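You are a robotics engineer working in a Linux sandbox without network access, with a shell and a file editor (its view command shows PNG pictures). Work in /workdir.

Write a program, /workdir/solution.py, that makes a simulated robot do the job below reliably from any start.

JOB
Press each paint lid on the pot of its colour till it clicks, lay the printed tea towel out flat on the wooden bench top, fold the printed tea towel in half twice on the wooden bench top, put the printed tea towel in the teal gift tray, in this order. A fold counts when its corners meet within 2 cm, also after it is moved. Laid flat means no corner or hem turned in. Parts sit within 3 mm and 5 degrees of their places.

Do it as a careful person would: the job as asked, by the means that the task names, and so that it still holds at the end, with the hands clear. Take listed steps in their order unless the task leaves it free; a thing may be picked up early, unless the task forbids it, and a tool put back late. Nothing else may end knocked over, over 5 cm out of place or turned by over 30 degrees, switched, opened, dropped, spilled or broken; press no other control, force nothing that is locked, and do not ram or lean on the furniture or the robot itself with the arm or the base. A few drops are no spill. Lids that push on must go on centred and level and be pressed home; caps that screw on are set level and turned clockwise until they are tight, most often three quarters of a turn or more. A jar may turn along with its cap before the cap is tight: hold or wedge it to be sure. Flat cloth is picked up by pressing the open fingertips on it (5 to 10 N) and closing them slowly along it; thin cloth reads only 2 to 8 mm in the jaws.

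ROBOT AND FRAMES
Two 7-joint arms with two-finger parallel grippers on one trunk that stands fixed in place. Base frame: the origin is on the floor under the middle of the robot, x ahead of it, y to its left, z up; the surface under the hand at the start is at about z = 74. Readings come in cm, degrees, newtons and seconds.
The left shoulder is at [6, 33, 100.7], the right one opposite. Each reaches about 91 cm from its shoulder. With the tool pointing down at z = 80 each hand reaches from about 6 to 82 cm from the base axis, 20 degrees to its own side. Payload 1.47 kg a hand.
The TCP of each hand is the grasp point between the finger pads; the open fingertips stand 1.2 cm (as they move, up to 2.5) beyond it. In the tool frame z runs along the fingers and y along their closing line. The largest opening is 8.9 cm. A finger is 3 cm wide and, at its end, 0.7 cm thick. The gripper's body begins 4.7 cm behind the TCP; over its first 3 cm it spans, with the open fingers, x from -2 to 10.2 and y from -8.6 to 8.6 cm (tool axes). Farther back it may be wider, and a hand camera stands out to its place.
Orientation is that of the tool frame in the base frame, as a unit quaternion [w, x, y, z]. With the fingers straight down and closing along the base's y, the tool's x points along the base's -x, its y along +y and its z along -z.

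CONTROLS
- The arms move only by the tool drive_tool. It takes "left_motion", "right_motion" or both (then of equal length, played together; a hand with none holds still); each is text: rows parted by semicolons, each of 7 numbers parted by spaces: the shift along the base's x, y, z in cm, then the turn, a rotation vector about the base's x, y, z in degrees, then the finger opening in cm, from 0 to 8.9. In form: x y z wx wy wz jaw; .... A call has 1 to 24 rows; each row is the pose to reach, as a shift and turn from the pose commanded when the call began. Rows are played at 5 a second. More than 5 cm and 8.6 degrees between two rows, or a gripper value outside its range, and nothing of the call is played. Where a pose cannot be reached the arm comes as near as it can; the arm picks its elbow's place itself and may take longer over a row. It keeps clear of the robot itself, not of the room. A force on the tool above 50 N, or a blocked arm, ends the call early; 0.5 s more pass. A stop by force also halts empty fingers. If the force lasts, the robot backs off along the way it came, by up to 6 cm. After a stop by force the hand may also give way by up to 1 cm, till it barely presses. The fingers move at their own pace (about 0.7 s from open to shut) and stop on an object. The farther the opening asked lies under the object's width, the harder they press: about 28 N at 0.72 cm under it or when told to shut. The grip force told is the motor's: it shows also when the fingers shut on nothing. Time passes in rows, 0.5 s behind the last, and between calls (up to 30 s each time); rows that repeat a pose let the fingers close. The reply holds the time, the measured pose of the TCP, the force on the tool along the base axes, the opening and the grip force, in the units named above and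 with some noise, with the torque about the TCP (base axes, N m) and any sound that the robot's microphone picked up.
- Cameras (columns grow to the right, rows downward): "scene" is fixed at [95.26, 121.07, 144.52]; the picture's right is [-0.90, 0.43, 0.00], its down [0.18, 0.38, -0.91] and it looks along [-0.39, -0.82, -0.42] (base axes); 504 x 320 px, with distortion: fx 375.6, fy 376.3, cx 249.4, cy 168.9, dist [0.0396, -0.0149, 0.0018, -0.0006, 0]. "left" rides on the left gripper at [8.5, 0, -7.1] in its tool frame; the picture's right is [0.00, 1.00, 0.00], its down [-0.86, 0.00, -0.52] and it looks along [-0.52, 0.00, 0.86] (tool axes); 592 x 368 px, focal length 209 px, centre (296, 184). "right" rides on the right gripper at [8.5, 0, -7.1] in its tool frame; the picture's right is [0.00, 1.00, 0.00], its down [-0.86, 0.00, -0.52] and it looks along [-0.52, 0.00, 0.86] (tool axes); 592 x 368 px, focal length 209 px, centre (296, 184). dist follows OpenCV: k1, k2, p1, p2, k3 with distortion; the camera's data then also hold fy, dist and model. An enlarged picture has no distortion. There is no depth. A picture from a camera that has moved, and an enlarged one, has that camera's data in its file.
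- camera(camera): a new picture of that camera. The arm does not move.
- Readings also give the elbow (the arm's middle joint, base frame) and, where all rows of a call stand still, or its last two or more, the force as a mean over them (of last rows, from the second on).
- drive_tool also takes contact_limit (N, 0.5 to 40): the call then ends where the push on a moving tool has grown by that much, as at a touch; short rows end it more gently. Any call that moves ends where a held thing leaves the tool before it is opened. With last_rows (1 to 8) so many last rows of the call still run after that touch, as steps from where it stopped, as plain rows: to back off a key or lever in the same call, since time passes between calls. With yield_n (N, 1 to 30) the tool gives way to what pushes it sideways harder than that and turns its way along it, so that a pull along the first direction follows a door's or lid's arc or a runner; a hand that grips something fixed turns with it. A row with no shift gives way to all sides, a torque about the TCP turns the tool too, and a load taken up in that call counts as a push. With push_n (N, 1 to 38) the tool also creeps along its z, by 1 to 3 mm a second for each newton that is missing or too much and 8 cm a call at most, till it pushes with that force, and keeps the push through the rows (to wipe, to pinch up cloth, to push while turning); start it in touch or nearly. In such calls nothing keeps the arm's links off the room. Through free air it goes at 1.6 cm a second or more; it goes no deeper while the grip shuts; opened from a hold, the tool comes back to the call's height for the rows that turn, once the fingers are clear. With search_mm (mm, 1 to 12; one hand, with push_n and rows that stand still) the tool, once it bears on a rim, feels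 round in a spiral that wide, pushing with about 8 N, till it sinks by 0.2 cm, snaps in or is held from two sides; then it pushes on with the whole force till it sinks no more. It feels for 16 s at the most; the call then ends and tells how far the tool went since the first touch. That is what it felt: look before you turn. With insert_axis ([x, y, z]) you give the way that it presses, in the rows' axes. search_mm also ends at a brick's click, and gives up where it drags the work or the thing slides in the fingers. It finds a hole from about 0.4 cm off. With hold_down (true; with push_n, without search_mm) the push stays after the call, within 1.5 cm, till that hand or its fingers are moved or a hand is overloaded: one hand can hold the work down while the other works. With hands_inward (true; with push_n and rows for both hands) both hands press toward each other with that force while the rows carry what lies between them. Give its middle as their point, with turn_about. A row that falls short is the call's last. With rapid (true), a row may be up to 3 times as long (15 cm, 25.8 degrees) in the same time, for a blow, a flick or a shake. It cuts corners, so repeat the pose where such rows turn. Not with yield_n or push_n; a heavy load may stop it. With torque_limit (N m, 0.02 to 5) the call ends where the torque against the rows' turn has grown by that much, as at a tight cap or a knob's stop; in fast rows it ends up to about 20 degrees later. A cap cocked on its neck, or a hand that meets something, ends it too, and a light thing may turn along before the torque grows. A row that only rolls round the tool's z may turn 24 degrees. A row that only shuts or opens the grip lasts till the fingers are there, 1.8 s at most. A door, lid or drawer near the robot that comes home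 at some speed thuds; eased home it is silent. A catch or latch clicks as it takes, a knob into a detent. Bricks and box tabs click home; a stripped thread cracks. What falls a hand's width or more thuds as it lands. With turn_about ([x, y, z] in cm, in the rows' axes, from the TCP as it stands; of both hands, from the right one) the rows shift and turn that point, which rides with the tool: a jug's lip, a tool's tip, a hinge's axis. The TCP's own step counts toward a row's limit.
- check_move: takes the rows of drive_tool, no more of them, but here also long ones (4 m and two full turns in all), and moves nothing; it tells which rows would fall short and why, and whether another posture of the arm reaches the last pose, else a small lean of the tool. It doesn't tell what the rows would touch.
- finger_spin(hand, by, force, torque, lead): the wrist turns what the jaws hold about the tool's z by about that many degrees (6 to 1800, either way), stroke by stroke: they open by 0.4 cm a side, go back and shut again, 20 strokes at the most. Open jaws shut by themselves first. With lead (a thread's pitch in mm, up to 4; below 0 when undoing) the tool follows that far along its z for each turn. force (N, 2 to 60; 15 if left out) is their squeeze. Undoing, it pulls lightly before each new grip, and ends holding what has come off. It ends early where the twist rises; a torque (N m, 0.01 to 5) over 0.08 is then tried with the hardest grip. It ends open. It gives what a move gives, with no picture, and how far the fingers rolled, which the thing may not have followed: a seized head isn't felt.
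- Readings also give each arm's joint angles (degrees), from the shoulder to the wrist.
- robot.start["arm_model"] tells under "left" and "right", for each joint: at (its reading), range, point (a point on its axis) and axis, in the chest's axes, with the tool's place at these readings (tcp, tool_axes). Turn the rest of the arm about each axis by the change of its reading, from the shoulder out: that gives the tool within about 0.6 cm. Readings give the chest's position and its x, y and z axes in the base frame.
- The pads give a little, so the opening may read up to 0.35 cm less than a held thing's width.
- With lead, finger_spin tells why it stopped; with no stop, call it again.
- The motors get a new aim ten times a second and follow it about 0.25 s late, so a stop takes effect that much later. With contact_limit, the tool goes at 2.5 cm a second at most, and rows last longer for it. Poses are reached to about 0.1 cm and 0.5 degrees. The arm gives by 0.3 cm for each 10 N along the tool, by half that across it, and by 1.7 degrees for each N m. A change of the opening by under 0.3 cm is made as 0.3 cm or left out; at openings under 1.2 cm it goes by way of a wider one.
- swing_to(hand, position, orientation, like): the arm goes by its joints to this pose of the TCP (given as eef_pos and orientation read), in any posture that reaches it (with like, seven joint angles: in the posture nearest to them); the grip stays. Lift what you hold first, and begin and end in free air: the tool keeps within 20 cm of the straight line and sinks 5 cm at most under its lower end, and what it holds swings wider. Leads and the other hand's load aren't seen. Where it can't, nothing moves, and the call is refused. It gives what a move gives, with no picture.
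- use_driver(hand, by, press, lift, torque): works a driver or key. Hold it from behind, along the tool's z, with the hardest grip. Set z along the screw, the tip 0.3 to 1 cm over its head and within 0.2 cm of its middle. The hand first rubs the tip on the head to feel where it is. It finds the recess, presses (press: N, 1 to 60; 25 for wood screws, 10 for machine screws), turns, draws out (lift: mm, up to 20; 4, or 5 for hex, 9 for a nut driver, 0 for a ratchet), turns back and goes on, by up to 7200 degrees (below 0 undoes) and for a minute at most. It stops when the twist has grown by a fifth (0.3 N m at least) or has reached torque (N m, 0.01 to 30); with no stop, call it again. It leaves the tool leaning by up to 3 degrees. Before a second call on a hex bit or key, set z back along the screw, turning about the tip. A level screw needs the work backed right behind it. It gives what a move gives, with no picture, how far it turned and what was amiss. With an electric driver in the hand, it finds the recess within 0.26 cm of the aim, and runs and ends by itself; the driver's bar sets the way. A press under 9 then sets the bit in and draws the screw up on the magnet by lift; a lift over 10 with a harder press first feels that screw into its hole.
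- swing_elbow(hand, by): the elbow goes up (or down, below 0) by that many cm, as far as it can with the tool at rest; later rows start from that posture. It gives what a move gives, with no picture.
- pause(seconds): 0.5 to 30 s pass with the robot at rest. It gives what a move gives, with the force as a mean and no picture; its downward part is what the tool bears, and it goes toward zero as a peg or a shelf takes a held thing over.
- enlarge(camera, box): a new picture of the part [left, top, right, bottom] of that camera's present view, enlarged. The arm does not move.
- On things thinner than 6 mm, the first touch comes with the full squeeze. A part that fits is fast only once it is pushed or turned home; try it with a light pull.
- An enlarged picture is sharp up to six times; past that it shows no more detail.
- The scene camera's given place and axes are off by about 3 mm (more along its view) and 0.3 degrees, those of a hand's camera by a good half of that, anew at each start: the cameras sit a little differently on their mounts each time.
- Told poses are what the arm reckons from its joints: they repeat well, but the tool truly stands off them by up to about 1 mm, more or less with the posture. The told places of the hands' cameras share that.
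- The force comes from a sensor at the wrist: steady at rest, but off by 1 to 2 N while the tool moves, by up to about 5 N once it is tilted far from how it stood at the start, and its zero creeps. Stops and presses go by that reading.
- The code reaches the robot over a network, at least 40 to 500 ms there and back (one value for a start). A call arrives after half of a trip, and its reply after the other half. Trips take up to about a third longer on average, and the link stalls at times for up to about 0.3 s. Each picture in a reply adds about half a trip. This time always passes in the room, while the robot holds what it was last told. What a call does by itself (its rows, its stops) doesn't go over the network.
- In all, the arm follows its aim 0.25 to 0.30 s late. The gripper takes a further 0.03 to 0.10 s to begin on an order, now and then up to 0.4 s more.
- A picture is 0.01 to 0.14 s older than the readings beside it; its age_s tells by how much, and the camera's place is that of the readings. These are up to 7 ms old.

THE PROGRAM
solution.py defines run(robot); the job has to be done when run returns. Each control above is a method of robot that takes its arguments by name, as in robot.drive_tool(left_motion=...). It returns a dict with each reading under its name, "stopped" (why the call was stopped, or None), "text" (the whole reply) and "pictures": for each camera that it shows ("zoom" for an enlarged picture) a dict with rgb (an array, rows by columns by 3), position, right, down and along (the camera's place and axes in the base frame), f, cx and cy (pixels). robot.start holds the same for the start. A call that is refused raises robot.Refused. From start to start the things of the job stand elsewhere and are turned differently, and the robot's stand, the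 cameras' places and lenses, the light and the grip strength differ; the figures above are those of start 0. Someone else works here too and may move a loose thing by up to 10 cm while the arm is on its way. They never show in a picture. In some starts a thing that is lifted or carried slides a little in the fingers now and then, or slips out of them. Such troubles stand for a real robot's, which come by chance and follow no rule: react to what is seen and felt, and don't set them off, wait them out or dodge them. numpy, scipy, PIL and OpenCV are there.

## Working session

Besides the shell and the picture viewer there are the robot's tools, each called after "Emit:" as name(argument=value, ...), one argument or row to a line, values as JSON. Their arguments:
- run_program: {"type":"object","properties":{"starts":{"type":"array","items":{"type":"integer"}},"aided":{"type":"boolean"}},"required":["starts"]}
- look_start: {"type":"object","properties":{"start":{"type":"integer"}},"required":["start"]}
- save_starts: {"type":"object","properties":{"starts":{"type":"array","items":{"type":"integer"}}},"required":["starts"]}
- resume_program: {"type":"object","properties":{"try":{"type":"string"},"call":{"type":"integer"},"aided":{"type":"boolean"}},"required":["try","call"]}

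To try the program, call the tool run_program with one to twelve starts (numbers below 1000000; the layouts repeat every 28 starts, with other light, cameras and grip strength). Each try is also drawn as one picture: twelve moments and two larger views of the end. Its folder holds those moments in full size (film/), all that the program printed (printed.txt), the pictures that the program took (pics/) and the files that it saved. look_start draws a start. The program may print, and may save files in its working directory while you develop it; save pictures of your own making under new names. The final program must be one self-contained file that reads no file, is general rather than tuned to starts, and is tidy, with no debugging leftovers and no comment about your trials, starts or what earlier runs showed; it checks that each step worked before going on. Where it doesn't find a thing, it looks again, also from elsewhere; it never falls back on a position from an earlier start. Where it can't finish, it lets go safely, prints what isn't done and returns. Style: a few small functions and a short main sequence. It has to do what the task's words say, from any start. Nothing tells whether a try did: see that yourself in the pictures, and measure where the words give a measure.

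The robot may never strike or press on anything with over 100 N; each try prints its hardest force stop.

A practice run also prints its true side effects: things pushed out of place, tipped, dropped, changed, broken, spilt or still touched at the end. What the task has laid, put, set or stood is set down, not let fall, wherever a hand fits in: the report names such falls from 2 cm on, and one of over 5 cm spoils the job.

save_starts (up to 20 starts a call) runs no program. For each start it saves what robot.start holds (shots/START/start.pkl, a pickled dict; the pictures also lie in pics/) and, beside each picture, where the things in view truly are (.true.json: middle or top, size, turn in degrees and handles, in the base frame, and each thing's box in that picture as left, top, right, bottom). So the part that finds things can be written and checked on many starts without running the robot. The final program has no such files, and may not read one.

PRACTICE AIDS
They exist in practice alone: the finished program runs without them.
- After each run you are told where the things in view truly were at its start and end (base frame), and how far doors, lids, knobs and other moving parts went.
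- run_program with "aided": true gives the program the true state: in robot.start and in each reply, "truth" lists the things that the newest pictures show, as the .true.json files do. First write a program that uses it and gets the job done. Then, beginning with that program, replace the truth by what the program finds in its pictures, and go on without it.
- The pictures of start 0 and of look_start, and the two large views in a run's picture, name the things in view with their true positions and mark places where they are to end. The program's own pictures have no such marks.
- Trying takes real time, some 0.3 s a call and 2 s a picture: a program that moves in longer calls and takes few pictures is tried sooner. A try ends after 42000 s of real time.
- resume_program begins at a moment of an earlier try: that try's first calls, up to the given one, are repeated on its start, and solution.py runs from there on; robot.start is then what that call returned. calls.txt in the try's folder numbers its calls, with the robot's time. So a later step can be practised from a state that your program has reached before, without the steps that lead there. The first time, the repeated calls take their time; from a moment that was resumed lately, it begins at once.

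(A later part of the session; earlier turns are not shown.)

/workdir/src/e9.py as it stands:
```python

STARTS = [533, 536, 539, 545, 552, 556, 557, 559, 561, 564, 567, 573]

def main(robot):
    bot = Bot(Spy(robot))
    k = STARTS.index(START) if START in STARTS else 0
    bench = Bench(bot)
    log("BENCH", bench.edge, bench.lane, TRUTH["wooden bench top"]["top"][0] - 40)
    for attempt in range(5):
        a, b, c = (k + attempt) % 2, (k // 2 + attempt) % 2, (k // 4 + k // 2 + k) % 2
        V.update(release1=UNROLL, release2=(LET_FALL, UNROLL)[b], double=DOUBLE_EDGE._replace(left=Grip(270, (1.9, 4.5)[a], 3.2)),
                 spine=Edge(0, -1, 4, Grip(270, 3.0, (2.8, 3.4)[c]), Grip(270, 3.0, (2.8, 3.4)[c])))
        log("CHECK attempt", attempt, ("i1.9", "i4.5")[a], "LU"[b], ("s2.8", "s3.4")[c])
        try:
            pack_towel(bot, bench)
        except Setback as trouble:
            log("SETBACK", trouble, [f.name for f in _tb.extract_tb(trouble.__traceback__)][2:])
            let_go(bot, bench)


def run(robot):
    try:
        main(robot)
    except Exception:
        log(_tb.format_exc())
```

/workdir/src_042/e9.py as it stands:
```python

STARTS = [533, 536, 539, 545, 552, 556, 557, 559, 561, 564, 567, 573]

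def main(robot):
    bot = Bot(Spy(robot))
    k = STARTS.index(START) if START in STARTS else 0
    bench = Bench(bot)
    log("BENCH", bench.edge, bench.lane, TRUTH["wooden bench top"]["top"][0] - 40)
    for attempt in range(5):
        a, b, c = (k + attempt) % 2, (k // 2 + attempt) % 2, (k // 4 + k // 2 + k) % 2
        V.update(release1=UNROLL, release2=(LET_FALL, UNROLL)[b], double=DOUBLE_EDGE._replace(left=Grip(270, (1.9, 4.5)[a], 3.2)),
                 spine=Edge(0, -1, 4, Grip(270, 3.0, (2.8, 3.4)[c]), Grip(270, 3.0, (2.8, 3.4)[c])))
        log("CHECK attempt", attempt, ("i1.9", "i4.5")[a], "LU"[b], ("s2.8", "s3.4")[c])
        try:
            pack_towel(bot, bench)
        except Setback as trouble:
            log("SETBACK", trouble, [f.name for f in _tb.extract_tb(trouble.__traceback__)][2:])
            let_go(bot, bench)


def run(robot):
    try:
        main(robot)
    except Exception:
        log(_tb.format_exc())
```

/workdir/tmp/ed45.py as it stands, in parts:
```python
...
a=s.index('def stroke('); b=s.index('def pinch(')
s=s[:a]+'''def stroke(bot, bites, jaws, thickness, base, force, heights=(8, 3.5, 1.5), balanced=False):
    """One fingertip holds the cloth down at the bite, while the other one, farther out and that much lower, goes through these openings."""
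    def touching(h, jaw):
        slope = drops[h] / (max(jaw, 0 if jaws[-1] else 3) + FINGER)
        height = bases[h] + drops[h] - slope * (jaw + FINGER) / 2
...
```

```bash
cd /workdir && sed -n 1,16p src_034/cloth.py; awk '/^def close_on/,/^def set_down/' src_034/cloth.py; awk '/^def lay_edge/,0' src_034/cloth.py; cat src_034/e9.py; head -5 src_034/devcloth.py; ls runs | cut -c1-3 | uniq -c; cat tools/f3.py
```

```text
X, Y = np.eye(2)
FACING = {"left": 270.0, "right": 90.0}
CROSSWISE = {"left": 180.0, "right": 90.0}
BITES, GAP, HEM, INSET, LAYER = (3.0, 3.4, 3.8), 1.2, 2.1, 1.5, 0.13
LET_FALL = (1.3, 0, 0), (2, 0, 0), (2.7, 0, 0.1), (3.4, 0, 0.3), (3.4, 0, 0.8), (3.4, 0, 2), (3.4, 0, 3.2)
PAT_DOWN = (1.3, 0, 0), (2.3, 0, 0.5), (3.4, 0, 0.9), (3.4, 0, 0.9), (2.4, 1, 0.8), (1.4, 2, 0.2), (1.4, 2, 0), (1.4, 2, 1), (1.4, 2, 5.5)
Bite = collections.namedtuple("Bite", "xy out yaw")
Edge = collections.namedtuple("Edge", "way side layers left right")
Grip = collections.namedtuple("Grip", "yaw inset depth skew", defaults=(3.0, 0))
LOOSE_EDGES = [Edge(way, -1, 1, Grip(270, inset), Grip(yaw, 2.5)) for way, yaw in ((90, 90), (22, 270)) for inset in (2.5, 4.5)]
SINGLE_EDGE = Edge(90, -1, 1, Grip(270, INSET), Grip(90, INSET))
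DOUBLE_EDGE = Edge(0, -1, 2, Grip(270, INSET, 2.2), Grip(270, 2.8, 3.2))
FOURFOLD_EDGE = Edge(180, -1, 4, Grip(90, 1.0, 4.0, 30), Grip(90, INSET, 2.6))

def close_on(bot, bench, hold):
    """Returns whether all layers came up with the fingers."""
    thickness, force = {1: (LAYER, 7), 2: (0.23, 12), 4: (0.46, 10)}[hold.edge.layers]
    opening = max(hold.edge.left.depth, hold.edge.right.depth) + hold.deeper + GAP
    stroke(bot, hold.bites, (*np.arange(opening, 1.3 if hold.edge.layers == 1 else 0.9, -0.5), 0), thickness, 0, force, (5.5, 3, 1.5))
    if hold.edge.layers == 1:
        carry(bot, above(hold.bites, 2.8), step=1.5)
        return min(map(bot.width, HANDS)) > 0.15
    far = np.argmax(hold.ends[:, 0])
    zoom(bot, [HANDS[far]], "shut")
    log("SHUT", bot.pose(HANDS[far])[:3], TW())
    carry(bot, hold.lifted(0, 2.5), hold.lifted(7, 6.5, 0.3), step=2)
    behind = bench.see(HANDS[far], hold.ends[far], 12).cover(hold.ends[far] - 2 * X, 4)
    log("BEHIND", behind)
    return min(map(bot.width, HANDS)) > 0.15 and behind < 0.06


def take_edge(bot, bench, scene, edge):
    """Lifts all layers of the edge by its two ends."""
    hold = Hold(edge, scene.ends(scene.axis(toward(edge.way)), edge.side))
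    for deeper in (0, 0.4, 0.8):
        if edge.layers == 4:
            carry(bot, *(above(hold.bites, 7) | {"right": above(hold.bites, z)["right"]} for z in (20, 11)), jaw=OPEN)
        else:
            carry(bot, above(hold.bites, 10), jaw=OPEN)
        hold = Hold(edge, bench.ends_below(hold.ends, edge.side, 0.4 if edge.layers == 1 else 1.1), deeper)
        log("ENDS", edge.layers, deeper, *hold.ends, TW())
        if not hold.possible(bench):
            raise Setback("the edge is out of shape")
        held = close_on(bot, bench, hold)
        zoom(bot, HANDS, "edge")
        log("HELD", held, *[bot.width(h) for h in HANDS], *[bot.pose(h)[:3] for h in HANDS], TW())
        if held:
            return hold
        carry(bot, hold.lifted(-0.3, 2), hold.lifted(-0.5, 0.3 + 0.1 * edge.layers), step=1.5)
        release(bot, {h: bite.out for h, bite in hold.bites.items()}, LET_FALL)
    raise Setback("the fingers did not get the whole edge")


def set_down(bot, goal, out):
def lay_edge(bot, hold, middle, across, side, height, steps):
    bites = hold.bites_for(middle, across, side)
    set_down(bot, hold.poses(middle, across, side, height), side * right_of(across))
    zoom(bot, HANDS, "down")
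    log("DOWN", *[bot.pose(h)[:3] for h in HANDS], TW())
    release(bot, {h: bite.out for h, bite in bites.items()}, steps)
    zoom(bot, HANDS, "loose")
    log("LOOSE", TW())
    if hold.edge.layers > 1:
        stroke(bot, {h: b._replace(xy=b.xy - 2.8 * b.out) for h, b in bites.items()}, np.arange(1.3, 6, 0.5), -0.12, height - 0.35, 7, (4, 1.5))
    carry(bot, hold.poses(middle, across, side, 5), hold.poses(middle, across, side, 10))
    bot.look("left"); bot.look("right")
    log("LAID", TW())


def turn_over(bot, bench, scene, edge, low, high, arc, level):
    """Lifts the edge toward the opposite one, whose middle is first drawn within these bounds. Returns the hold and the ends of the lower half."""
    ends = scene.ends(scene.axis(toward(edge.way)), -edge.side)
    across, hold = way_of(ends), take_edge(bot, bench, scene, edge)
    ends += ends.mean(0).clip(low, high) - ends.mean(0)
    carry(bot, *(hold.poses(ends.mean(0) - right_of(across) * back, across, side, height) for back, height, side in arc), step=2.8)
    ends = bench.ends_below(ends, 1, level, 8.5)
    log("TAILS", *ends, norm(ends[0] - ends[1]) - hold.length, TW())
    if abs(norm(ends[0] - ends[1]) - hold.length) > 3:
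        raise Setback("the lower half is out of shape")
    return hold, ends


def fold_along(bot, bench, scene):
    """Turns the near half over onto the far one."""
    arc = (29, 26, 0), (22, 20.5, 0), (14, 13, 0)
    hold, ends = turn_over(bot, bench, scene, SINGLE_EDGE, None, (max(bench.edge + 28, 55), bench.tray[1] - 40), arc, 0.4)
    ends += np.outer(V["beyond1"], right_of(way_of(ends)))
    middle, across = ends.mean(0), way_of(ends)
    carry(bot, hold.poses(middle - right_of(across) * 6, across, 1, 7), step=2.8)
    lay_edge(bot, hold, middle, across, 1, 0.95, PAT_DOWN)
    return bench.close_view(middle - X * LONG / 4)


def fold_across(bot, bench, scene):
    """Turns the left half over onto the right one."""
    arc = (25, 13, 0), (16, 12, 0), (10, 9, 0.4), (6, 7, 0.7)
    hold, ends = turn_over(bot, bench, scene, V["double"], (0, min(-12, bench.tray[1] - 35)), None, arc, 1.1)
    across = way_of(ends)
    middle = ends[0] + across * (V["along2"] - hold.length / 2) + right_of(across) * V["beyond2"]
    lay_edge(bot, hold, middle, across, 1, 0.88, LET_FALL)
    return bench.close_view(middle + Y * SHORT / 4)


def put_in_tray(bot, bench, scene):
    """Lifts the folded towel by its open side, so that the corners are held together, and lays it in with its fold first."""
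    hold, across, side = take_edge(bot, bench, scene, V["fourfold"]), bench.tray_way, V["side"]
    start, angle, out = hold.ends.mean(0) + 9 * Y, heading(way_of(hold.ends)) % 360, side * right_of(across)
    way = (0, 0.1, 11), (0.05, 0.25, 17), (0.2, 0.45, 21), (0.5, 0.7, 22), (1, 1, 22)
    carry(bot, *(hold.poses(start + (bench.tray - 9 * out - start) * gone, toward(angle + (90 - angle) * turned), 0, z) for gone, turned, z in way), step=3.5)
    bot.look("scene"); bot.look("left"); bot.look("right"); log("HUNG", TW())
    carry(bot, *(hold.poses(bench.tray - out * back, across, side * flat, z) for back, z, flat in ((9, 15.5, 0), (7, 12.5, 0), (0, 8, 0.4))), step=2)
    lay_edge(bot, hold, bench.tray + 8.3 * out, across, side, 1.3, LET_FALL)


def let_go(bot, bench):
    """Lays down in the lane whatever the hands still hold, and lifts them clear."""
    for h in HANDS:
        bot.relax(h)
    holding = [h for h in HANDS if bot.jaw[h] == 0 and bot.width(h) > 0.08]
    if holding and max(bot.pose(h)[2] for h in holding) > TOP + 8:
        middle = np.mean([bot.pose(h)[:2] for h in HANDS], 0)
        spread = {h: (bot.pose(h)[:2] - middle) * min(1, 45 / apart(bot)) for h in HANDS}
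        bot.follow({h: [reachable(h, pose(vec(bench.edge + ahead, bench.lane + 3) + spread[h], TOP + height, bot.pose(h)[3]))
                        for ahead, height in ((16, 42), (36, 25), (36, 5))] for h in HANDS})
    bot.fingers(HANDS, 4)
    for h in sorted(HANDS, key=lambda h: -bot.pose(h)[0]):
        clear = raised(bot.pose(h), max(0, TOP + 14 - bot.pose(h)[2]))
        bot.go(h, *(reachable(h, clear + vec(0, SIDE[h] * aside, 0, 0, 0, 0)) for aside in (0, 10)))


V.update(double=DOUBLE_EDGE, fourfold=FOURFOLD_EDGE)


def pack_towel(bot, bench, scene=None):
    scene = scene or flatten(bot, bench)
    finish(bot, bench, fold_along(bot, bench, scene))


def finish(bot, bench, scene):
    put_in_tray(bot, bench, fold_across(bot, bench, scene))
    carry(bot, over("left", bench.tray + (0, 2), 22, 270) | over("right", (bench.edge + 20, bench.lane - 5), 24), jaw=OPEN)
    bot.look("left"); log("END", TW())

STARTS = [281, 284, 287, 293, 300, 304, 305, 307, 309, 312, 315, 321]

def main(robot):
    bot = Bot(Spy(robot))
    k = STARTS.index(START) if START in STARTS else 0
    V.update(double=DOUBLE_EDGE._replace(left=Grip(270, INSET, (1.9, 2.6)[k % 2])),
             fourfold=FOURFOLD_EDGE._replace(right=Grip(90, INSET, (2.2, 3.0)[k // 2 % 2])),
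             side=(-1, -1, 1)[k % 3])
    log("VARIANT", V)
    bench = Bench(bot)
    log("BENCH", bench.edge, bench.lane, TRUTH["wooden bench top"]["top"][0] - 40)
    for _ in range(5):
        try:
            scene = flatten(bot, bench)
            break
        except Setback as trouble:
            log("SETBACK", trouble, [f.name for f in _tb.extract_tb(trouble.__traceback__)][2:])
            let_go(bot, bench)
    try:
        pack_towel(bot, bench, scene)
    except Setback as trouble:
        log("SETBACK", trouble, [f.name for f in _tb.extract_tb(trouble.__traceback__)][2:])
        let_go(bot, bench)


def run(robot):
    try:
        main(robot)
    except Exception:
        log(_tb.format_exc())


V = {"beyond1": (-0.35, 0.35), "beyond2": -0.3, "along2": 1.0, "side": -1}


      1 003
      3 004
     12 005
     12 006
     12 007
      7 008
      4 009
     12 010
      6 011
     12 012
     12 013
      1 014
      1 015
      1 016
      1 017
      1 018
      1 019
      1 020
     12 021
     12 022
      1 023
      1 024
     12 025
      1 026
      1 027
      1 028
     12 029
     12 030
      4 031
      3 032
      2 033
     12 034
      3 035
      1 036
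     12 037
     12 038
     12 039
     12 040
     12 041
     12 042
      1 043
      1 044
      1 045
# f3.py RUN [starts] : corners by layer (L1..L4) in the towel's frame (toward hems, toward open selvedge), per stage
import sys,re,glob,numpy as np
def tw(l): return np.array([list(map(float,t.split())) for t in re.findall(r'\(([-\d. ]+)\)',l.split('TW')[1].split('xy')[0])])
def f(v): return '('+' '.join('%4.1f'%x for x in v)+')'
run=sys.argv[1]; KEYS=tuple(sys.argv[3].split(',')) if len(sys.argv)>3 else ('LOOSE','SWEPT','HUNG','CORNERS 1')
for d in sorted(glob.glob(f'/workdir/runs/{run}_start*'),key=lambda d:int(d.split('start')[1])):
    if len(sys.argv)>2 and sys.argv[2]!='-' and d.split('start')[1] not in sys.argv[2].split(','): continue
    L=open(d+'/log.txt').read().split('\n')
    var=[l for l in L if l.startswith('VARIANT')]
    print('==',d.split('start')[1],[l for l in L if l.startswith('TAG')][:1],re.findall(r'\[(\d+)\]',[l for l in L if l.startswith('#')][-1])[0],'s')
    o=None; tray=False; pend=[]
    for i,l in enumerate(L):
        if l.startswith('VIEW_flat'):
            o=None; tray=False; pend=[]
            if l.split()[2]=='True':
                c=tw(l); m=c.mean(0); o=[int(np.argmax((c-m)[:,:2]@v)) for v in ((1,-1),(-1,-1),(-1,1),(1,1))]
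                pend=['flat%s z'%l.split()[1]+f(c[o,2])]
        if o is None: continue
        if l.startswith('HELD'): pend.append('%s%s/%s'%(l.split()[1][0],*l.split()[2:4]))
        if l.startswith(('SETBACK','Traceback','CHECK')): print('   ',*pend,l[:150]); pend=[]
        if l.startswith('HUNG'): tray=True
        if l.startswith(KEYS) and 'TW (' in l:
            c=tw(l)[o]; D=np.linalg.norm((c[:,None]-c)[...,:2],axis=-1)
            if D[0,3]>25 and D[1,2]>25:
                print('   ',*pend,'F1 R'+f((c[0]-c[1])[:2]*(1,-1))+' L'+f((c[3]-c[2])[:2])+' z'+f(c[:,2])); pend=[]
            else:
                r=c-np.r_[c[:,:2].mean(0),0.4*tray]; r=r[:,[1,0,2]] if tray else r*(1,-1,1)
                if l.startswith('HUNG'): r[:,2]-=r[:,2].min()
                print('    %-6s'%l.split()[0],' '.join(f(p) for p in r),'xy %.1f 3d %.1f'%(D.max(),np.linalg.norm(c[:,None]-c,axis=-1).max()),*pend); pend=[]
```

```bash
cd /workdir && python tools/f3.py 030 - "LAID,END,HUNG" | sed 's/flat[0-9]* z([^)]*)//' | cut -c1-170; python tools/f3.py 034 - "LAID,END,HUNG" | sed 's/flat[0-9]* z([^)]*)//' | cut -c1-170
```

```text
== 225 [] 3005 s
     F1 R(48.0 -3.9) L(49.2  2.1) z( 0.1  0.6  0.1  0.1)
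     F1 R(48.2  1.8) L(47.7 -1.4) z( 1.3  0.9  0.7  1.6)
    T0.24/0.24 F1 R( 0.8  1.0) L( 0.0  0.0) z( 0.5  0.6  1.1  0.9)
    F1 R( 0.8  1.0) L( 0.0  0.0) z( 0.5  0.6  1.1  0.9)
    LAID   ( 0.6  0.3  0.1) ( 0.1  0.2  0.3) (-0.0  0.7  1.2) (-0.6 -1.2  1.0) xy 1.9 3d 2.1 T0.2/0.32
    ENDS   ( 0.6  0.3  0.1) ( 0.1  0.2  0.3) (-0.0  0.7  1.2) (-0.6 -1.2  1.0) xy 1.9 3d 2.1
    HUNG   (-0.3 -0.1  0.0) (-0.1 -0.1  0.5) ( 0.0  0.0  1.6) ( 0.3  0.1  0.4) xy 0.6 3d 1.6 T0.4/0.44
    LAID   (-0.1 -0.0  0.1) (-0.0 -0.3  0.2) (-0.1 -0.6  1.0) ( 0.3  1.0  0.9) xy 1.6 3d 1.7
    END    (-0.1 -0.0  0.1) (-0.0 -0.3  0.2) (-0.1 -0.6  1.0) ( 0.3  1.0  0.9) xy 1.6 3d 1.7
== 228 [] 3428 s
     F1 R(48.6  0.5) L(48.1 -0.6) z( 1.6  0.1  1.4  1.6)
    T0.2/0.28 F1 R( 0.4 -0.1) L(-0.1  0.0) z( 1.0  1.7  1.1  0.6)
    F1 R( 0.4 -0.1) L(-0.1  0.0) z( 1.0  1.7  1.1  0.6)
    LAID   ( 0.9 -0.3  0.7) ( 0.6 -0.2  1.4) (-0.2  0.6  0.8) (-1.3 -0.2  0.7) xy 2.2 3d 2.2 T0.24/0.28
    ENDS   ( 0.9 -0.3  0.7) ( 0.6 -0.2  1.4) (-0.2  0.6  0.8) (-1.3 -0.2  0.7) xy 2.2 3d 2.2
    HUNG   (11.3 -4.7  0.0) (-4.4  1.4 22.0) (-3.4  1.5 22.0) (-3.4  1.6 22.0) xy 16.8 3d 27.7 T0.4/0.32
    LAID   (11.9  8.4  0.1) (-4.8 -2.9  0.7) (-4.0 -3.3  1.0) (-3.2 -2.3  0.8) xy 20.2 3d 20.2
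    END    (11.9  8.4  0.1) (-4.8 -2.9  0.7) (-4.0 -3.3  1.0) (-3.2 -2.3  0.8) xy 20.2 3d 20.2
== 231 [] 3826 s
     F1 R(48.3 -1.1) L(47.9  1.2) z( 1.5  1.2  0.7  1.6)
    T0.24/0.96 F1 R(-0.2  0.1) L(-0.4 -0.6) z( 0.3  0.6  0.4  0.2)
    F1 R(-0.2  0.1) L(-0.4 -0.6) z( 0.3  0.6  0.4  0.2)
    SETBACK the edge is out of shape ['finish', 'fold_across', 'turn_over', 'take_edge']
== 237 [] 4101 s
     F1 R(48.2  0.1) L(48.5 -0.3) z( 1.5  0.1  0.1  1.5)
    T0.28/0.28 F1 R( 0.5 -0.4) L( 0.0  0.4) z( 0.8  1.8  1.5  0.4)
    F1 R( 0.5 -0.4) L( 0.0  0.4) z( 0.8  1.8  1.5  0.4)
    SETBACK a hand fell short ['finish', 'fold_across', 'turn_over', 'take_edge', 'close_on', 'stroke', 'carry']
== 244 [] 4820 s
     F1 R(49.4  1.1) L(49.1 -1.7) z( 0.5  0.1  0.1  0.4)
     F1 R(48.9  0.4) L(47.9 -0.3) z( 1.3  0.1  0.8  1.6)
    T0.24/0.29 F1 R( 1.4  0.3) L(-0.2  0.2) z( 0.3  2.0  1.4  1.0)
    F1 R( 1.4  0.3) L(-0.2  0.2) z( 0.3  2.0  1.4  1.0)
    LAID   ( 0.5  0.3  0.1) ( 0.4  0.2  0.9) ( 0.5  0.1  1.1) (-1.3 -0.7  0.9) xy 2.1 3d 2.2 T0.24/0.29
    ENDS   ( 0.5  0.3  0.1) ( 0.4  0.2  0.9) ( 0.5  0.1  1.1) (-1.3 -0.7  0.9) xy 2.1 3d 2.2
    T0.41/0.36 SETBACK a hand fell short ['finish', 'put_in_tray', 'carry']
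== 248 [] 3700 s
     F1 R(47.9 -1.7) L(48.6  0.3) z( 0.5  0.1  0.1  0.1)
     F1 R(49.1 -0.4) L(47.5 -0.1) z( 1.3  0.7  0.4  1.5)
    T0.25/0.25 F1 R( 0.5  0.3) L( 0.1 -0.1) z( 1.1  1.2  1.5  1.4)
    F1 R( 0.5  0.3) L( 0.1 -0.1) z( 1.1  1.2  1.5  1.4)
    LAID   ( 0.7 -0.6  0.5) ( 0.6 -0.7  0.7) (-0.7  1.3  0.7) (-0.7 -0.1  1.4) xy 2.4 3d 2.4 T0.25/0.25
    ENDS   ( 0.7 -0.6  0.5) ( 0.6 -0.7  0.7) (-0.7  1.3  0.7) (-0.7 -0.1  1.4) xy 2.4 3d 2.4
    T0.39/0.31 SETBACK a hand fell short ['finish', 'put_in_tray', 'carry']
== 249 [] 3590 s
     F1 R(48.5  0.8) L(48.0 -1.0) z( 1.6  0.1  0.6  1.6)
    T0.25/0.25 F1 R( 0.8 -0.0) L(-0.2  0.1) z( 1.1  1.5  0.9  0.6)
    F1 R( 0.8 -0.0) L(-0.2  0.1) z( 1.1  1.5  0.9  0.6)
    LAID   ( 0.2  0.6  0.4) (-0.0  0.2  0.7) ( 0.6  0.2  0.9) (-0.7 -0.9  1.0) xy 1.7 3d 1.8 T0.25/0.67
    ENDS   ( 0.2  0.6  0.4) (-0.0  0.2  0.7) ( 0.6  0.2  0.9) (-0.7 -0.9  1.0) xy 1.7 3d 1.8
    HUNG   ( 0.5  0.1  0.0) ( 0.5 -0.0  0.9) (-0.6 -0.1  0.9) (-0.4  0.1  0.5) xy 1.1 3d 1.4 T0.36/0.28
    LAID   ( 0.2  0.3  0.1) ( 0.4 -1.3  0.7) (-0.6 -0.3  0.7) ( 0.0  1.2  0.9) xy 2.5 3d 2.5
    END    ( 0.2  0.3  0.1) ( 0.4 -1.3  0.7) (-0.6 -0.3  0.7) ( 0.0  1.2  0.9) xy 2.5 3d 2.5
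== 251 [] 3579 s
     F1 R(48.7  1.1) L(47.7 -1.0) z( 1.1  1.1  0.4  1.6)
    T0.24/0.16 F1 R( 0.7  1.6) L(-0.1  0.0) z( 0.4  0.6  1.5  1.0)
    F1 R( 0.7  1.6) L(-0.1  0.0) z( 0.4  0.6  1.5  1.0)
    SETBACK a hand fell short ['finish', 'fold_across', 'turn_over', 'take_edge', 'close_on', 'stroke', 'carry']
== 256 [] 3335 s
     F1 R(49.2  0.7) L(48.0 -1.2) z( 0.1  0.5  0.1  1.6)
    T0.25/0.29 F1 R( 1.7 -0.6) L( 4.0  0.1) z( 0.1  1.9  0.6  1.6)
    F1 R( 1.7 -0.6) L( 4.0  0.1) z( 0.1  1.9  0.6  1.6)
    F0.11/0.4 F1 R( 1.7 -0.3) L( 4.3 -1.0) z( 0.1  1.9  1.0  1.1)
    LAID   ( 1.5 -0.6  0.1) ( 1.5 -0.9  1.3) (-1.9  2.9  0.1) (-1.0 -1.6  1.9) xy 5.1 3d 5.2 T0.32/0.22
    ENDS   ( 1.5 -0.6  0.1) ( 1.5 -0.9  1.3) (-1.9  2.9  0.1) (-1.0 -1.6  1.9) xy 5.1 3d 5.2
    ENDS   ( 1.1 -0.1  0.1) ( 1.8 -0.6  1.5) (-2.5  2.9  0.1) (-0.5 -2.1  1.9) xy 5.5 3d 5.7 F0.29/0.5
    SETBACK the edge is out of shape ['finish', 'put_in_tray', 'take_edge']
== 272 [] 3097 s
     F1 R(48.7  0.2) L(47.9 -1.1) z( 1.5  0.1  0.7  1.7)
    T0.28/0.28 F1 R( 0.0 -0.0) L(-0.5  0.3) z( 1.1  2.1  0.7  0.6)
    F1 R( 0.0 -0.0) L(-0.5  0.3) z( 1.1  2.1  0.7  0.6)
    LAID   ( 0.4 -0.1  0.4) ( 0.8  0.4  1.5) (-0.1  0.4  1.7) (-1.0 -0.8  1.0) xy 2.2 3d 2.2 T0.24/0.63
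    ENDS   ( 0.4 -0.1  0.4) ( 0.8  0.4  1.5) (-0.1  0.4  1.7) (-1.0 -0.8  1.0) xy 2.2 3d 2.2
    HUNG   (-0.5 -0.1  0.0) (-0.3 -0.1  1.4) ( 0.6  0.0  2.9) ( 0.3  0.1  1.8) xy 1.1 3d 3.1 T0.38/0.38
    LAID   (-0.2  0.7  0.1) (-0.4  0.1  0.3) ( 0.2 -1.2  1.1) ( 0.4  0.4  0.9) xy 2.0 3d 2.2
    END    (-0.2  0.7  0.1) (-0.4  0.1  0.3) ( 0.2 -1.2  1.1) ( 0.4  0.4  0.9) xy 2.0 3d 2.2
== 276 [] 4576 s
     F1 R(47.4 -1.0) L(48.7  1.0) z( 0.1  0.8  0.8  1.1)
    T0.19/0.19 F1 R( 1.1  0.8) L(-0.2 -0.1) z( 0.1  1.9  1.1  0.9)
    F1 R( 1.1  0.8) L(-0.2 -0.1) z( 0.1  1.9  1.1  0.9)
    LAID   (-0.3 -0.4  0.1) (-0.2 -0.4  0.5) ( 0.8  0.7  0.8) (-0.3  0.2  0.9) xy 1.6 3d 1.7 T0.27/0.27
    ENDS   (-0.3 -0.4  0.1) (-0.2 -0.4  0.5) ( 0.8  0.7  0.8) (-0.3  0.2  0.9) xy 1.6 3d 1.7
    ENDS   (-0.3 -0.4  0.1) (-0.1 -0.4  0.4) ( 0.8  0.5  1.0) (-0.4  0.2  1.3) xy 1.4 3d 1.7 F0.41/0.27
    ENDS   (-0.3 -0.5  0.1) ( 0.1 -0.2  0.4) ( 1.2  0.9  1.0) (-0.8 -0.1  1.8) xy 2.2 3d 2.4 F0.51/0.32
    HUNG   ( 7.0 -1.1  0.0) ( 8.1 -3.7  0.8) (-7.1  2.4 18.7) (-8.0  2.4 19.8) xy 17.2 3d 25.6 T0.84/0.27
    LAID   ( 7.6  4.1  1.0) ( 7.9  4.6  0.1) (-7.7 -4.9  0.6) (-7.8 -3.7  1.4) xy 18.3 3d 18.3
    END    ( 7.6  4.1  1.0) ( 7.9  4.6  0.1) (-7.7 -4.9  0.6) (-7.8 -3.7  1.4) xy 18.3 3d 18.3
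== 279 [] 3911 s
     F1 R(48.7  1.9) L(48.4 -3.2) z( 0.8  1.6  0.1  1.3)
    T0.24/0.19 F1 R(-0.4 -0.2) L(-0.6 -0.3) z( 0.6  0.7  2.2  0.9)
    F1 R(-0.4 -0.2) L(-0.6 -0.3) z( 0.6  0.7  2.2  0.9)
    LAID   ( 0.1 -0.1  0.1) ( 0.5  0.2  0.2) ( 0.9  0.8  0.7) (-1.5 -0.8  1.0) xy 2.9 3d 2.9 T0.24/0.29
    ENDS   ( 0.1 -0.1  0.1) ( 0.5  0.2  0.2) ( 0.9  0.8  0.7) (-1.5 -0.8  1.0) xy 2.9 3d 2.9
    T0.45/0.29 SETBACK a hand fell short ['finish', 'put_in_tray', 'carry']
== 281 [] 3809 s
     F1 R(48.6  2.1) L(47.4 -3.4) z( 1.7  0.1  0.1  1.4)
     F1 R(48.5 -0.5) L(47.8  0.7) z( 1.6  0.1  0.1  1.6)
    T0.26/0.26 F1 R( 0.6  0.4) L( 1.7  0.5) z( 1.2  1.9  1.4  1.1)
    F1 R( 0.6  0.4) L( 1.7  0.5) z( 1.2  1.9  1.4  1.1)
    F0.19/0.35 F1 R( 0.4  0.4) L( 0.6  0.8) z( 1.3  1.9  1.9  0.5)
    LAID   ( 0.1  0.2  0.4) ( 0.2 -0.1  0.5) ( 0.0  0.7  0.4) (-0.3 -0.8  1.0) xy 1.5 3d 1.6 T0.26/0.35
    ENDS   ( 0.1  0.2  0.4) ( 0.2 -0.1  0.5) ( 0.0  0.7  0.4) (-0.3 -0.8  1.0) xy 1.5 3d 1.6
    ENDS   (-0.2  0.5  0.3) ( 0.1  0.1  0.3) ( 0.1  0.5  0.5) (-0.1 -1.0  0.8) xy 1.5 3d 1.6 F0.35/0.29
    ENDS   (-1.3  0.6  0.3) ( 0.2 -0.3  0.6) ( 0.4  0.6  0.9) ( 0.6 -1.0  1.0) xy 2.5 3d 2.6 F0.38/0.32
    HUNG   (15.0 -6.8  0.0) (-4.5  2.3 20.6) (-4.4  2.2 20.0) (-6.0  2.4 20.8) xy 22.9 3d 31.0 T0.45/0.77
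    LAID   (15.0  4.1  0.5) (-4.6 -2.0  1.0) (-5.2 -1.8  0.8) (-5.3 -0.2  1.1) xy 21.0 3d 21.0
    END    (15.0  4.1  0.5) (-4.6 -2.0  1.0) (-5.2 -1.8  0.8) (-5.3 -0.2  1.1) xy 21.0 3d 21.0
== 284 [] 3930 s
     F1 R(48.6 -1.0) L(48.3  0.5) z( 1.6  0.1  0.3  1.6)
    T0.19/0.23 F1 R( 1.1  0.4) L( 1.1  0.0) z( 0.8  2.3  0.4  0.3)
    F1 R( 1.1  0.4) L( 1.1  0.0) z( 0.8  2.3  0.4  0.3)
    F0.15/0.23 F1 R( 1.0  0.4) L(-1.8  0.6) z( 1.0  2.3  0.2  0.3)
    LAID   ( 1.0  0.1  0.6) ( 0.5  0.3  1.3) (-0.1  0.1  1.2) (-1.4 -0.4  1.1) xy 2.4 3d 2.4 T0.34/0.3
    ENDS   ( 1.0  0.1  0.6) ( 0.5  0.3  1.3) (-0.1  0.1  1.2) (-1.4 -0.4  1.1) xy 2.4 3d 2.4
    ENDS   ( 1.3  0.2  0.7) ( 0.2 -0.2  2.2) (-0.5 -0.1  2.4) (-1.2  0.0  2.2) xy 2.5 3d 2.9 F0.34/0.34
    ENDS   ( 1.1 -0.1  0.6) ( 0.7  0.1  1.2) (-0.6  0.1  1.6) (-1.2 -0.2  1.5) xy 2.3 3d 2.5 F0.46/0.3
    HUNG   (-0.3 -0.1  0.0) (-0.7  0.0  1.3) ( 0.4  0.0  1.5) ( 0.6  0.1  1.3) xy 1.3 3d 1.7 T0.49/0.42
    LAID   (-0.6  1.0  0.5) (-0.8 -0.4  1.0) ( 0.3 -0.3  1.5) ( 1.0 -0.3  1.4) xy 2.1 3d 2.2
    END    (-0.6  1.0  0.5) (-0.8 -0.4  1.0) ( 0.3 -0.3  1.5) ( 1.0 -0.3  1.4) xy 2.1 3d 2.2
== 287 [] 930 s
== 293 [] 4390 s
     F1 R(49.3  2.1) L(48.7 -2.9) z( 0.2  0.3  0.8  1.3)
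     F1 R(48.3 -1.8) L(49.4  0.4) z( 1.7  0.1  0.1  0.1)
    T0.25/0.25 F1 R( 0.4 -0.2) L( 1.6 -0.6) z( 1.2  2.0  1.8  0.1)
    F1 R( 0.4 -0.2) L( 1.6 -0.6) z( 1.2  2.0  1.8  0.1)
    LAID   ( 0.3  0.2  0.5) ( 0.6  0.2  0.9) (-0.6  1.2  0.3) (-0.3 -1.6  0.7) xy 2.8 3d 2.8 T0.25/0.83
    ENDS   ( 0.3  0.2  0.5) ( 0.6  0.2  0.9) (-0.6  1.2  0.3) (-0.3 -1.6  0.7) xy 2.8 3d 2.8
    ENDS   (-0.2  0.3  0.2) ( 0.8 -0.3  0.8) (-0.4  1.2  0.6) (-0.1 -1.3  0.7) xy 2.5 3d 2.5 F0.43/0.29
    HUNG   ( 0.1 -0.1  0.0) (-0.2 -0.1  1.2) ( 0.2 -0.1  1.4) (-0.1  0.1  1.3) xy 0.4 3d 1.4 T0.36/0.4
    LAID   ( 0.4 -0.5  0.4) (-0.6  0.6  1.1) ( 0.3 -0.8  0.5) (-0.0  0.9  1.1) xy 1.7 3d 1.8
    END    ( 0.4 -0.5  0.4) (-0.6  0.6  1.1) ( 0.3 -0.8  0.5) (-0.0  0.9  1.1) xy 1.7 3d 1.8
== 300 [] 3650 s
     F1 R(48.3  0.8) L(48.1 -0.5) z( 1.5  1.1  0.6  1.6)
    T0.28/0.2 F1 R( 1.0  0.4) L( 0.2  1.0) z( 1.1  0.3  1.4  1.2)
    F1 R( 1.0  0.4) L( 0.2  1.0) z( 1.1  0.3  1.4  1.2)
    LAID   ( 0.1  0.8  0.4) (-1.2  0.9  0.3) ( 0.4 -0.8  0.4) ( 0.5 -1.1  0.8) xy 2.6 3d 2.7 T0.2/0.33
    ENDS   ( 0.1  0.8  0.4) (-1.2  0.9  0.3) ( 0.4 -0.8  0.4) ( 0.5 -1.1  0.8) xy 2.6 3d 2.7
    ENDS   ( 1.7  5.1  0.8) ( 0.3  5.4  1.0) (-0.7 -4.8  2.4) (-1.3 -5.7  1.0) xy 11.2 3d 11.2 F0.45/0.15
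    HUNG   (-4.0 -2.4 15.4) (-2.5 -2.3 16.0) ( 3.4  2.8  0.3) ( 3.2  2.0  0.0) xy 9.0 3d 17.6 T0.45/0.28
    LAID   (-3.1 -7.4  0.4) (-1.9 -7.7  1.0) ( 2.6  7.0  1.8) ( 2.4  7.9  1.3) xy 16.3 3d 16.3
    END    (-3.1 -7.4  0.4) (-1.9 -7.7  1.0) ( 2.6  7.0  1.8) ( 2.4  7.9  1.3) xy 16.3 3d 16.3
== 304 [] 3075 s
     F1 R(48.8 -2.0) L(48.9  0.0) z( 1.3  0.1  0.1  0.1)
     F1 R(48.6  0.6) L(48.0 -0.4) z( 1.5  0.1  0.5  1.6)
    T0.27/0.27 F1 R( 0.4  1.1) L(-0.2  0.5) z( 1.3  1.3  1.1  1.1)
    F1 R( 0.4  1.1) L(-0.2  0.5) z( 1.3  1.3  1.1  1.1)
    LAID   (-0.2  1.2  0.7) (-0.9  0.4  0.9) ( 0.8 -0.4  0.7) ( 0.4 -1.4  0.9) xy 2.7 3d 2.7 T0.23/0.31
    ENDS   (-0.2  1.2  0.7) (-0.9  0.4  0.9) ( 0.8 -0.4  0.7) ( 0.4 -1.4  0.9) xy 2.7 3d 2.7
    SETBACK stopped in row 5 (right hand): the held thing left the tool; the commanded pose is now the measured one ['finish', 'put_in_tray', 'take_edge',
== 305 [] 2893 s
     F1 R(48.2  0.7) L(47.7 -0.8) z( 1.6  0.1  0.7  1.6)
    T0.24/0.24 F1 R( 0.4  0.3) L( 0.3  0.2) z( 1.5  1.6  0.9  0.8)
    F1 R( 0.4  0.3) L( 0.3  0.2) z( 1.5  1.6  0.9  0.8)
    LAID   ( 0.6  0.4  0.6) (-0.0 -0.1  0.6) (-0.2  0.6  1.0) (-0.2 -0.9  0.9) xy 1.5 3d 1.6 T0.24/0.27
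    ENDS   ( 0.6  0.4  0.6) (-0.0 -0.1  0.6) (-0.2  0.6  1.0) (-0.2 -0.9  0.9) xy 1.5 3d 1.6
    HUNG   (-0.4  0.1  0.0) ( 0.1  0.1  0.8) ( 1.2 -0.1  2.0) (-1.1 -0.0  1.4) xy 2.3 3d 2.6 T1.05/0.41
    LAID   (-0.8  0.4  0.5) ( 1.0  0.2  0.8) ( 0.5 -0.9  0.5) (-0.9  0.4  0.7) xy 1.9 3d 1.9
    END    (-0.8  0.4  0.5) ( 1.0  0.2  0.8) ( 0.5 -0.9  0.5) (-0.9  0.4  0.7) xy 1.9 3d 1.9
== 307 [] 3426 s
     F1 R(49.2 -2.0) L(49.4  0.2) z( 0.1  0.4  0.8  0.1)
     F1 R(48.6 -1.6) L(49.1  1.9) z( 0.8  1.1  1.2  0.1)
    T0.23/0.29 F1 R( 0.4  0.9) L( 0.4  0.7) z( 0.4  1.1  2.6  0.1)
    F1 R( 0.4  0.9) L( 0.4  0.7) z( 0.4  1.1  2.6  0.1)
    LAID   ( 0.4  0.5  0.4) ( 0.4  0.4  0.5) ( 1.1 -0.1  0.8) (-1.9 -0.7  2.2) xy 3.1 3d 3.4 T0.4/0.92
    ENDS   ( 0.4  0.5  0.4) ( 0.4  0.4  0.5) ( 1.1 -0.1  0.8) (-1.9 -0.7  2.2) xy 3.1 3d 3.4
    HUNG   (13.8 -5.5  0.0) (-4.8  1.7 17.1) (-5.4  1.8 17.5) (-3.6  1.8 17.7) xy 20.6 3d 27.1 T0.33/0.33
    LAID   (11.6  7.7  0.1) (-5.6 -1.7  0.1) (-4.0 -3.9  0.1) (-2.2 -2.2  1.8) xy 19.6 3d 19.6
    END    (11.6  7.7  0.1) (-5.6 -1.7  0.1) (-4.0 -3.9  0.1) (-2.2 -2.2  1.8) xy 19.6 3d 19.6
== 309 [] 4140 s
== 312 [] 3110 s
     F1 R(47.4  0.9) L(48.2 -0.9) z( 1.6  1.7  0.1  1.5)
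    T0.27/0.2 F1 R( 0.5  0.4) L( 0.4  0.5) z( 0.4  0.5  1.7  0.4)
    F1 R( 0.5  0.4) L( 0.4  0.5) z( 0.4  0.5  1.7  0.4)
    F0.27/0.32 F1 R( 0.5  0.3) L(-1.7  1.0) z( 0.3  0.4  0.4  0.3)
    LAID   ( 3.2  4.4  0.1) ( 2.8  4.0  0.3) ( 4.9  4.2  1.0) (-10.8 -12.6  3.1) xy 22.9 3d 23.0 T0.24/0.41
    ENDS   ( 3.2  4.4  0.1) ( 2.8  4.0  0.3) ( 4.9  4.2  1.0) (-10.8 -12.6  3.1) xy 22.9 3d 23.0
    HUNG   (-7.5  4.6  0.0) (-3.2 -1.8 20.6) (-6.0 -1.8 21.0) (16.6 -0.9  2.0) xy 24.7 3d 29.5 T0.27/0.2
    LAID   (-8.5 12.4  0.1) (-2.3 -10.3  0.1) (-4.8 -11.4  0.5) (15.5  9.2  0.1) xy 28.9 3d 28.9
    END    (-8.5 12.4  0.1) (-2.3 -10.3  0.1) (-4.8 -11.4  0.5) (15.5  9.2  0.1) xy 28.9 3d 28.9
== 315 [] 3403 s
     F1 R(48.6 -0.8) L(47.9  0.4) z( 1.2  1.3  0.1  1.6)
    T0.24/0.2 F1 R( 1.1 -0.1) L( 0.4  0.7) z( 0.3  0.5  1.6  1.0)
    F1 R( 1.1 -0.1) L( 0.4  0.7) z( 0.3  0.5  1.6  1.0)
    LAID   ( 0.4  1.0  0.4) (-0.7  0.9  0.6) (-0.2 -0.0  0.4) ( 0.5 -1.8  1.2) xy 3.0 3d 3.0 T0.24/0.2
    ENDS   ( 0.4  1.0  0.4) (-0.7  0.9  0.6) (-0.2 -0.0  0.4) ( 0.5 -1.8  1.2) xy 3.0 3d 3.0
    HUNG   (-4.6 -0.5 20.7) (-3.9 -0.4 20.8) (-5.0 -0.3 20.5) (13.3  1.2  0.0) xy 18.4 3d 27.5 T0.41/0.41
    LAID   (-4.8 -4.4  0.7) (-3.6 -4.5  1.0) (-4.5 -4.0  0.7) (13.1 13.0  0.1) xy 25.0 3d 25.0
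    END    (-4.8 -4.4  0.7) (-3.6 -4.5  1.0) (-4.5 -4.0  0.7) (13.1 13.0  0.1) xy 25.0 3d 25.0
== 321 [] 706 s
```

```bash
cd /workdir && cat tools/peer.py; cat tools/im.py | head -40; grep -c PEER runs/041_start*/log.txt; grep -n "JUDGE" runs/04[0-2]_start*/log.txt | wc -l; grep -n "INTRAY" runs/04[0-2]_start*/log.txt | wc -l;  grep -n "STATE" runs/045_start552/log.txt
```

```text
# peer.py RUN KEY limit cols scale [off]: pictures before KEY where true spread < limit, with true corners drawn
import sys; sys.path.insert(0,'/workdir/tools')
from mv import *
run,key,lim,cols,scale=sys.argv[1:6]; off=int(sys.argv[6]) if len(sys.argv)>6 else 0
ims=[];lab=[]
for d in sorted(glob.glob(f'/workdir/runs/{run}_start*')):
    n=sum(l.startswith(key) for l in open(d+'/log.txt'))
    for k in range(n):
        f=picbefore(d,key,off,k)
        if not f: continue
        T=truth_of(f).get('printed tea towel')
        if not T: continue
        c=np.array(T['own_corners']); e=np.linalg.norm((c[:,None]-c)[...,:2],axis=-1).max()
        if e>float(lim): continue
        pic=loadpic(f); im=pic['rgb'][:,:,::-1].copy()
        for p in G['project'](pic,c): cv2.circle(im,tuple(int(v) for v in p),4,(255,0,255),1)
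        ims.append(cv2.resize(im,(592,368))); lab.append('%s:%d %.1f'%(d.split('start')[1],k,e))
mont(ims,int(cols),'/workdir/tmp/a.png',lab,float(scale))
# im.py cols scale RUN_startS:callnum,callnum[@l,t,r,b] ... -> tmp/a.png
import sys,glob; sys.path.insert(0,'/workdir/tools')
from common import *
ims=[];lab=[]
for a in sys.argv[3:]:
    a,*box=a.split('@'); d,ns=a.split(':')
    for n in ns.split(','):
        f=glob.glob(f'/workdir/runs/{d}/pics/{int(n):03d}_*.png')[0]
        im=cv2.imread(f)
        if box:
            l,t,r,b=map(int,box[0].split(',')); im=im[t:b,l:r]
        ims.append(im); lab.append(d[4:]+':'+n)
h=max(i.shape[0] for i in ims); w=max(i.shape[1] for i in ims)
ims=[cv2.resize(i,(w,h)) for i in ims]
mont(ims,int(sys.argv[1]),'/workdir/tmp/a.png',lab,float(sys.argv[2]))
runs/041_start496/log.txt:1
runs/041_start500/log.txt:4
runs/041_start501/log.txt:2
runs/041_start503/log.txt:2
runs/041_start505/log.txt:2
runs/041_start508/log.txt:2
runs/041_start511/log.txt:2
runs/041_start517/log.txt:2
runs/041_start524/log.txt:4
runs/041_start528/log.txt:2
runs/041_start529/log.txt:2
runs/041_start531/log.txt:2
34
16
54:STATE folded   (-0.3 -0.1  0.1) (-0.1  0.0  0.2) ( 0.4  0.0  0.9) ( 0.0 -2.4  2.4) xy 2.4 at [60.2, -12.57] 8.88
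67:STATE drawn    (-0.3 -0.1  0.0) (-0.2  0.0  0.1) ( 0.4  0.0  0.3) ( 0.4 -1.3  1.9) xy 1.4 at [60.37, -12.37] 1.12
71:STATE y        (-0.3 -0.1  0.1) (-0.1  0.0  0.2) ( 0.4  0.0  0.5) (-0.0 -2.1  2.3) xy 2.1 at [60.3, -12.97] 8.88
75:STATE x        (-0.3 -0.1  0.1) (-0.1  0.0  0.2) ( 0.4  0.0  0.5) (-0.0 -2.1  2.3) xy 2.1 at [60.3, -12.97] 8.88
84:STATE astride  (-0.2 -0.2  0.2) (-0.3 -0.2  0.7) ( 0.6  0.5  1.5) (-0.3 -0.8  4.2) xy 1.6 at [59.53, -12.23] 0.68
87:STATE lifted   (-0.3 -0.2  6.8) (-0.3 -0.2  7.3) ( 0.5  0.4  8.1) (-0.4 -0.8 10.8) xy 1.5 at [57.47, -10.4] 0.65
94:STATE let go   ( 0.3 -0.1  0.2) (-0.7 -0.1  0.3) ( 0.4  0.3  1.2) ( 0.4 -1.1  3.4) xy 1.5 at [59.9, -13.33] 8.88
```

```bash
cd /workdir && python tools/peer.py 041 PEER 4 4 0.75 && python -c "
import cv2; print(cv2.imread('tmp/a.png').shape)"
```

```text
(828, 1776, 3)
```

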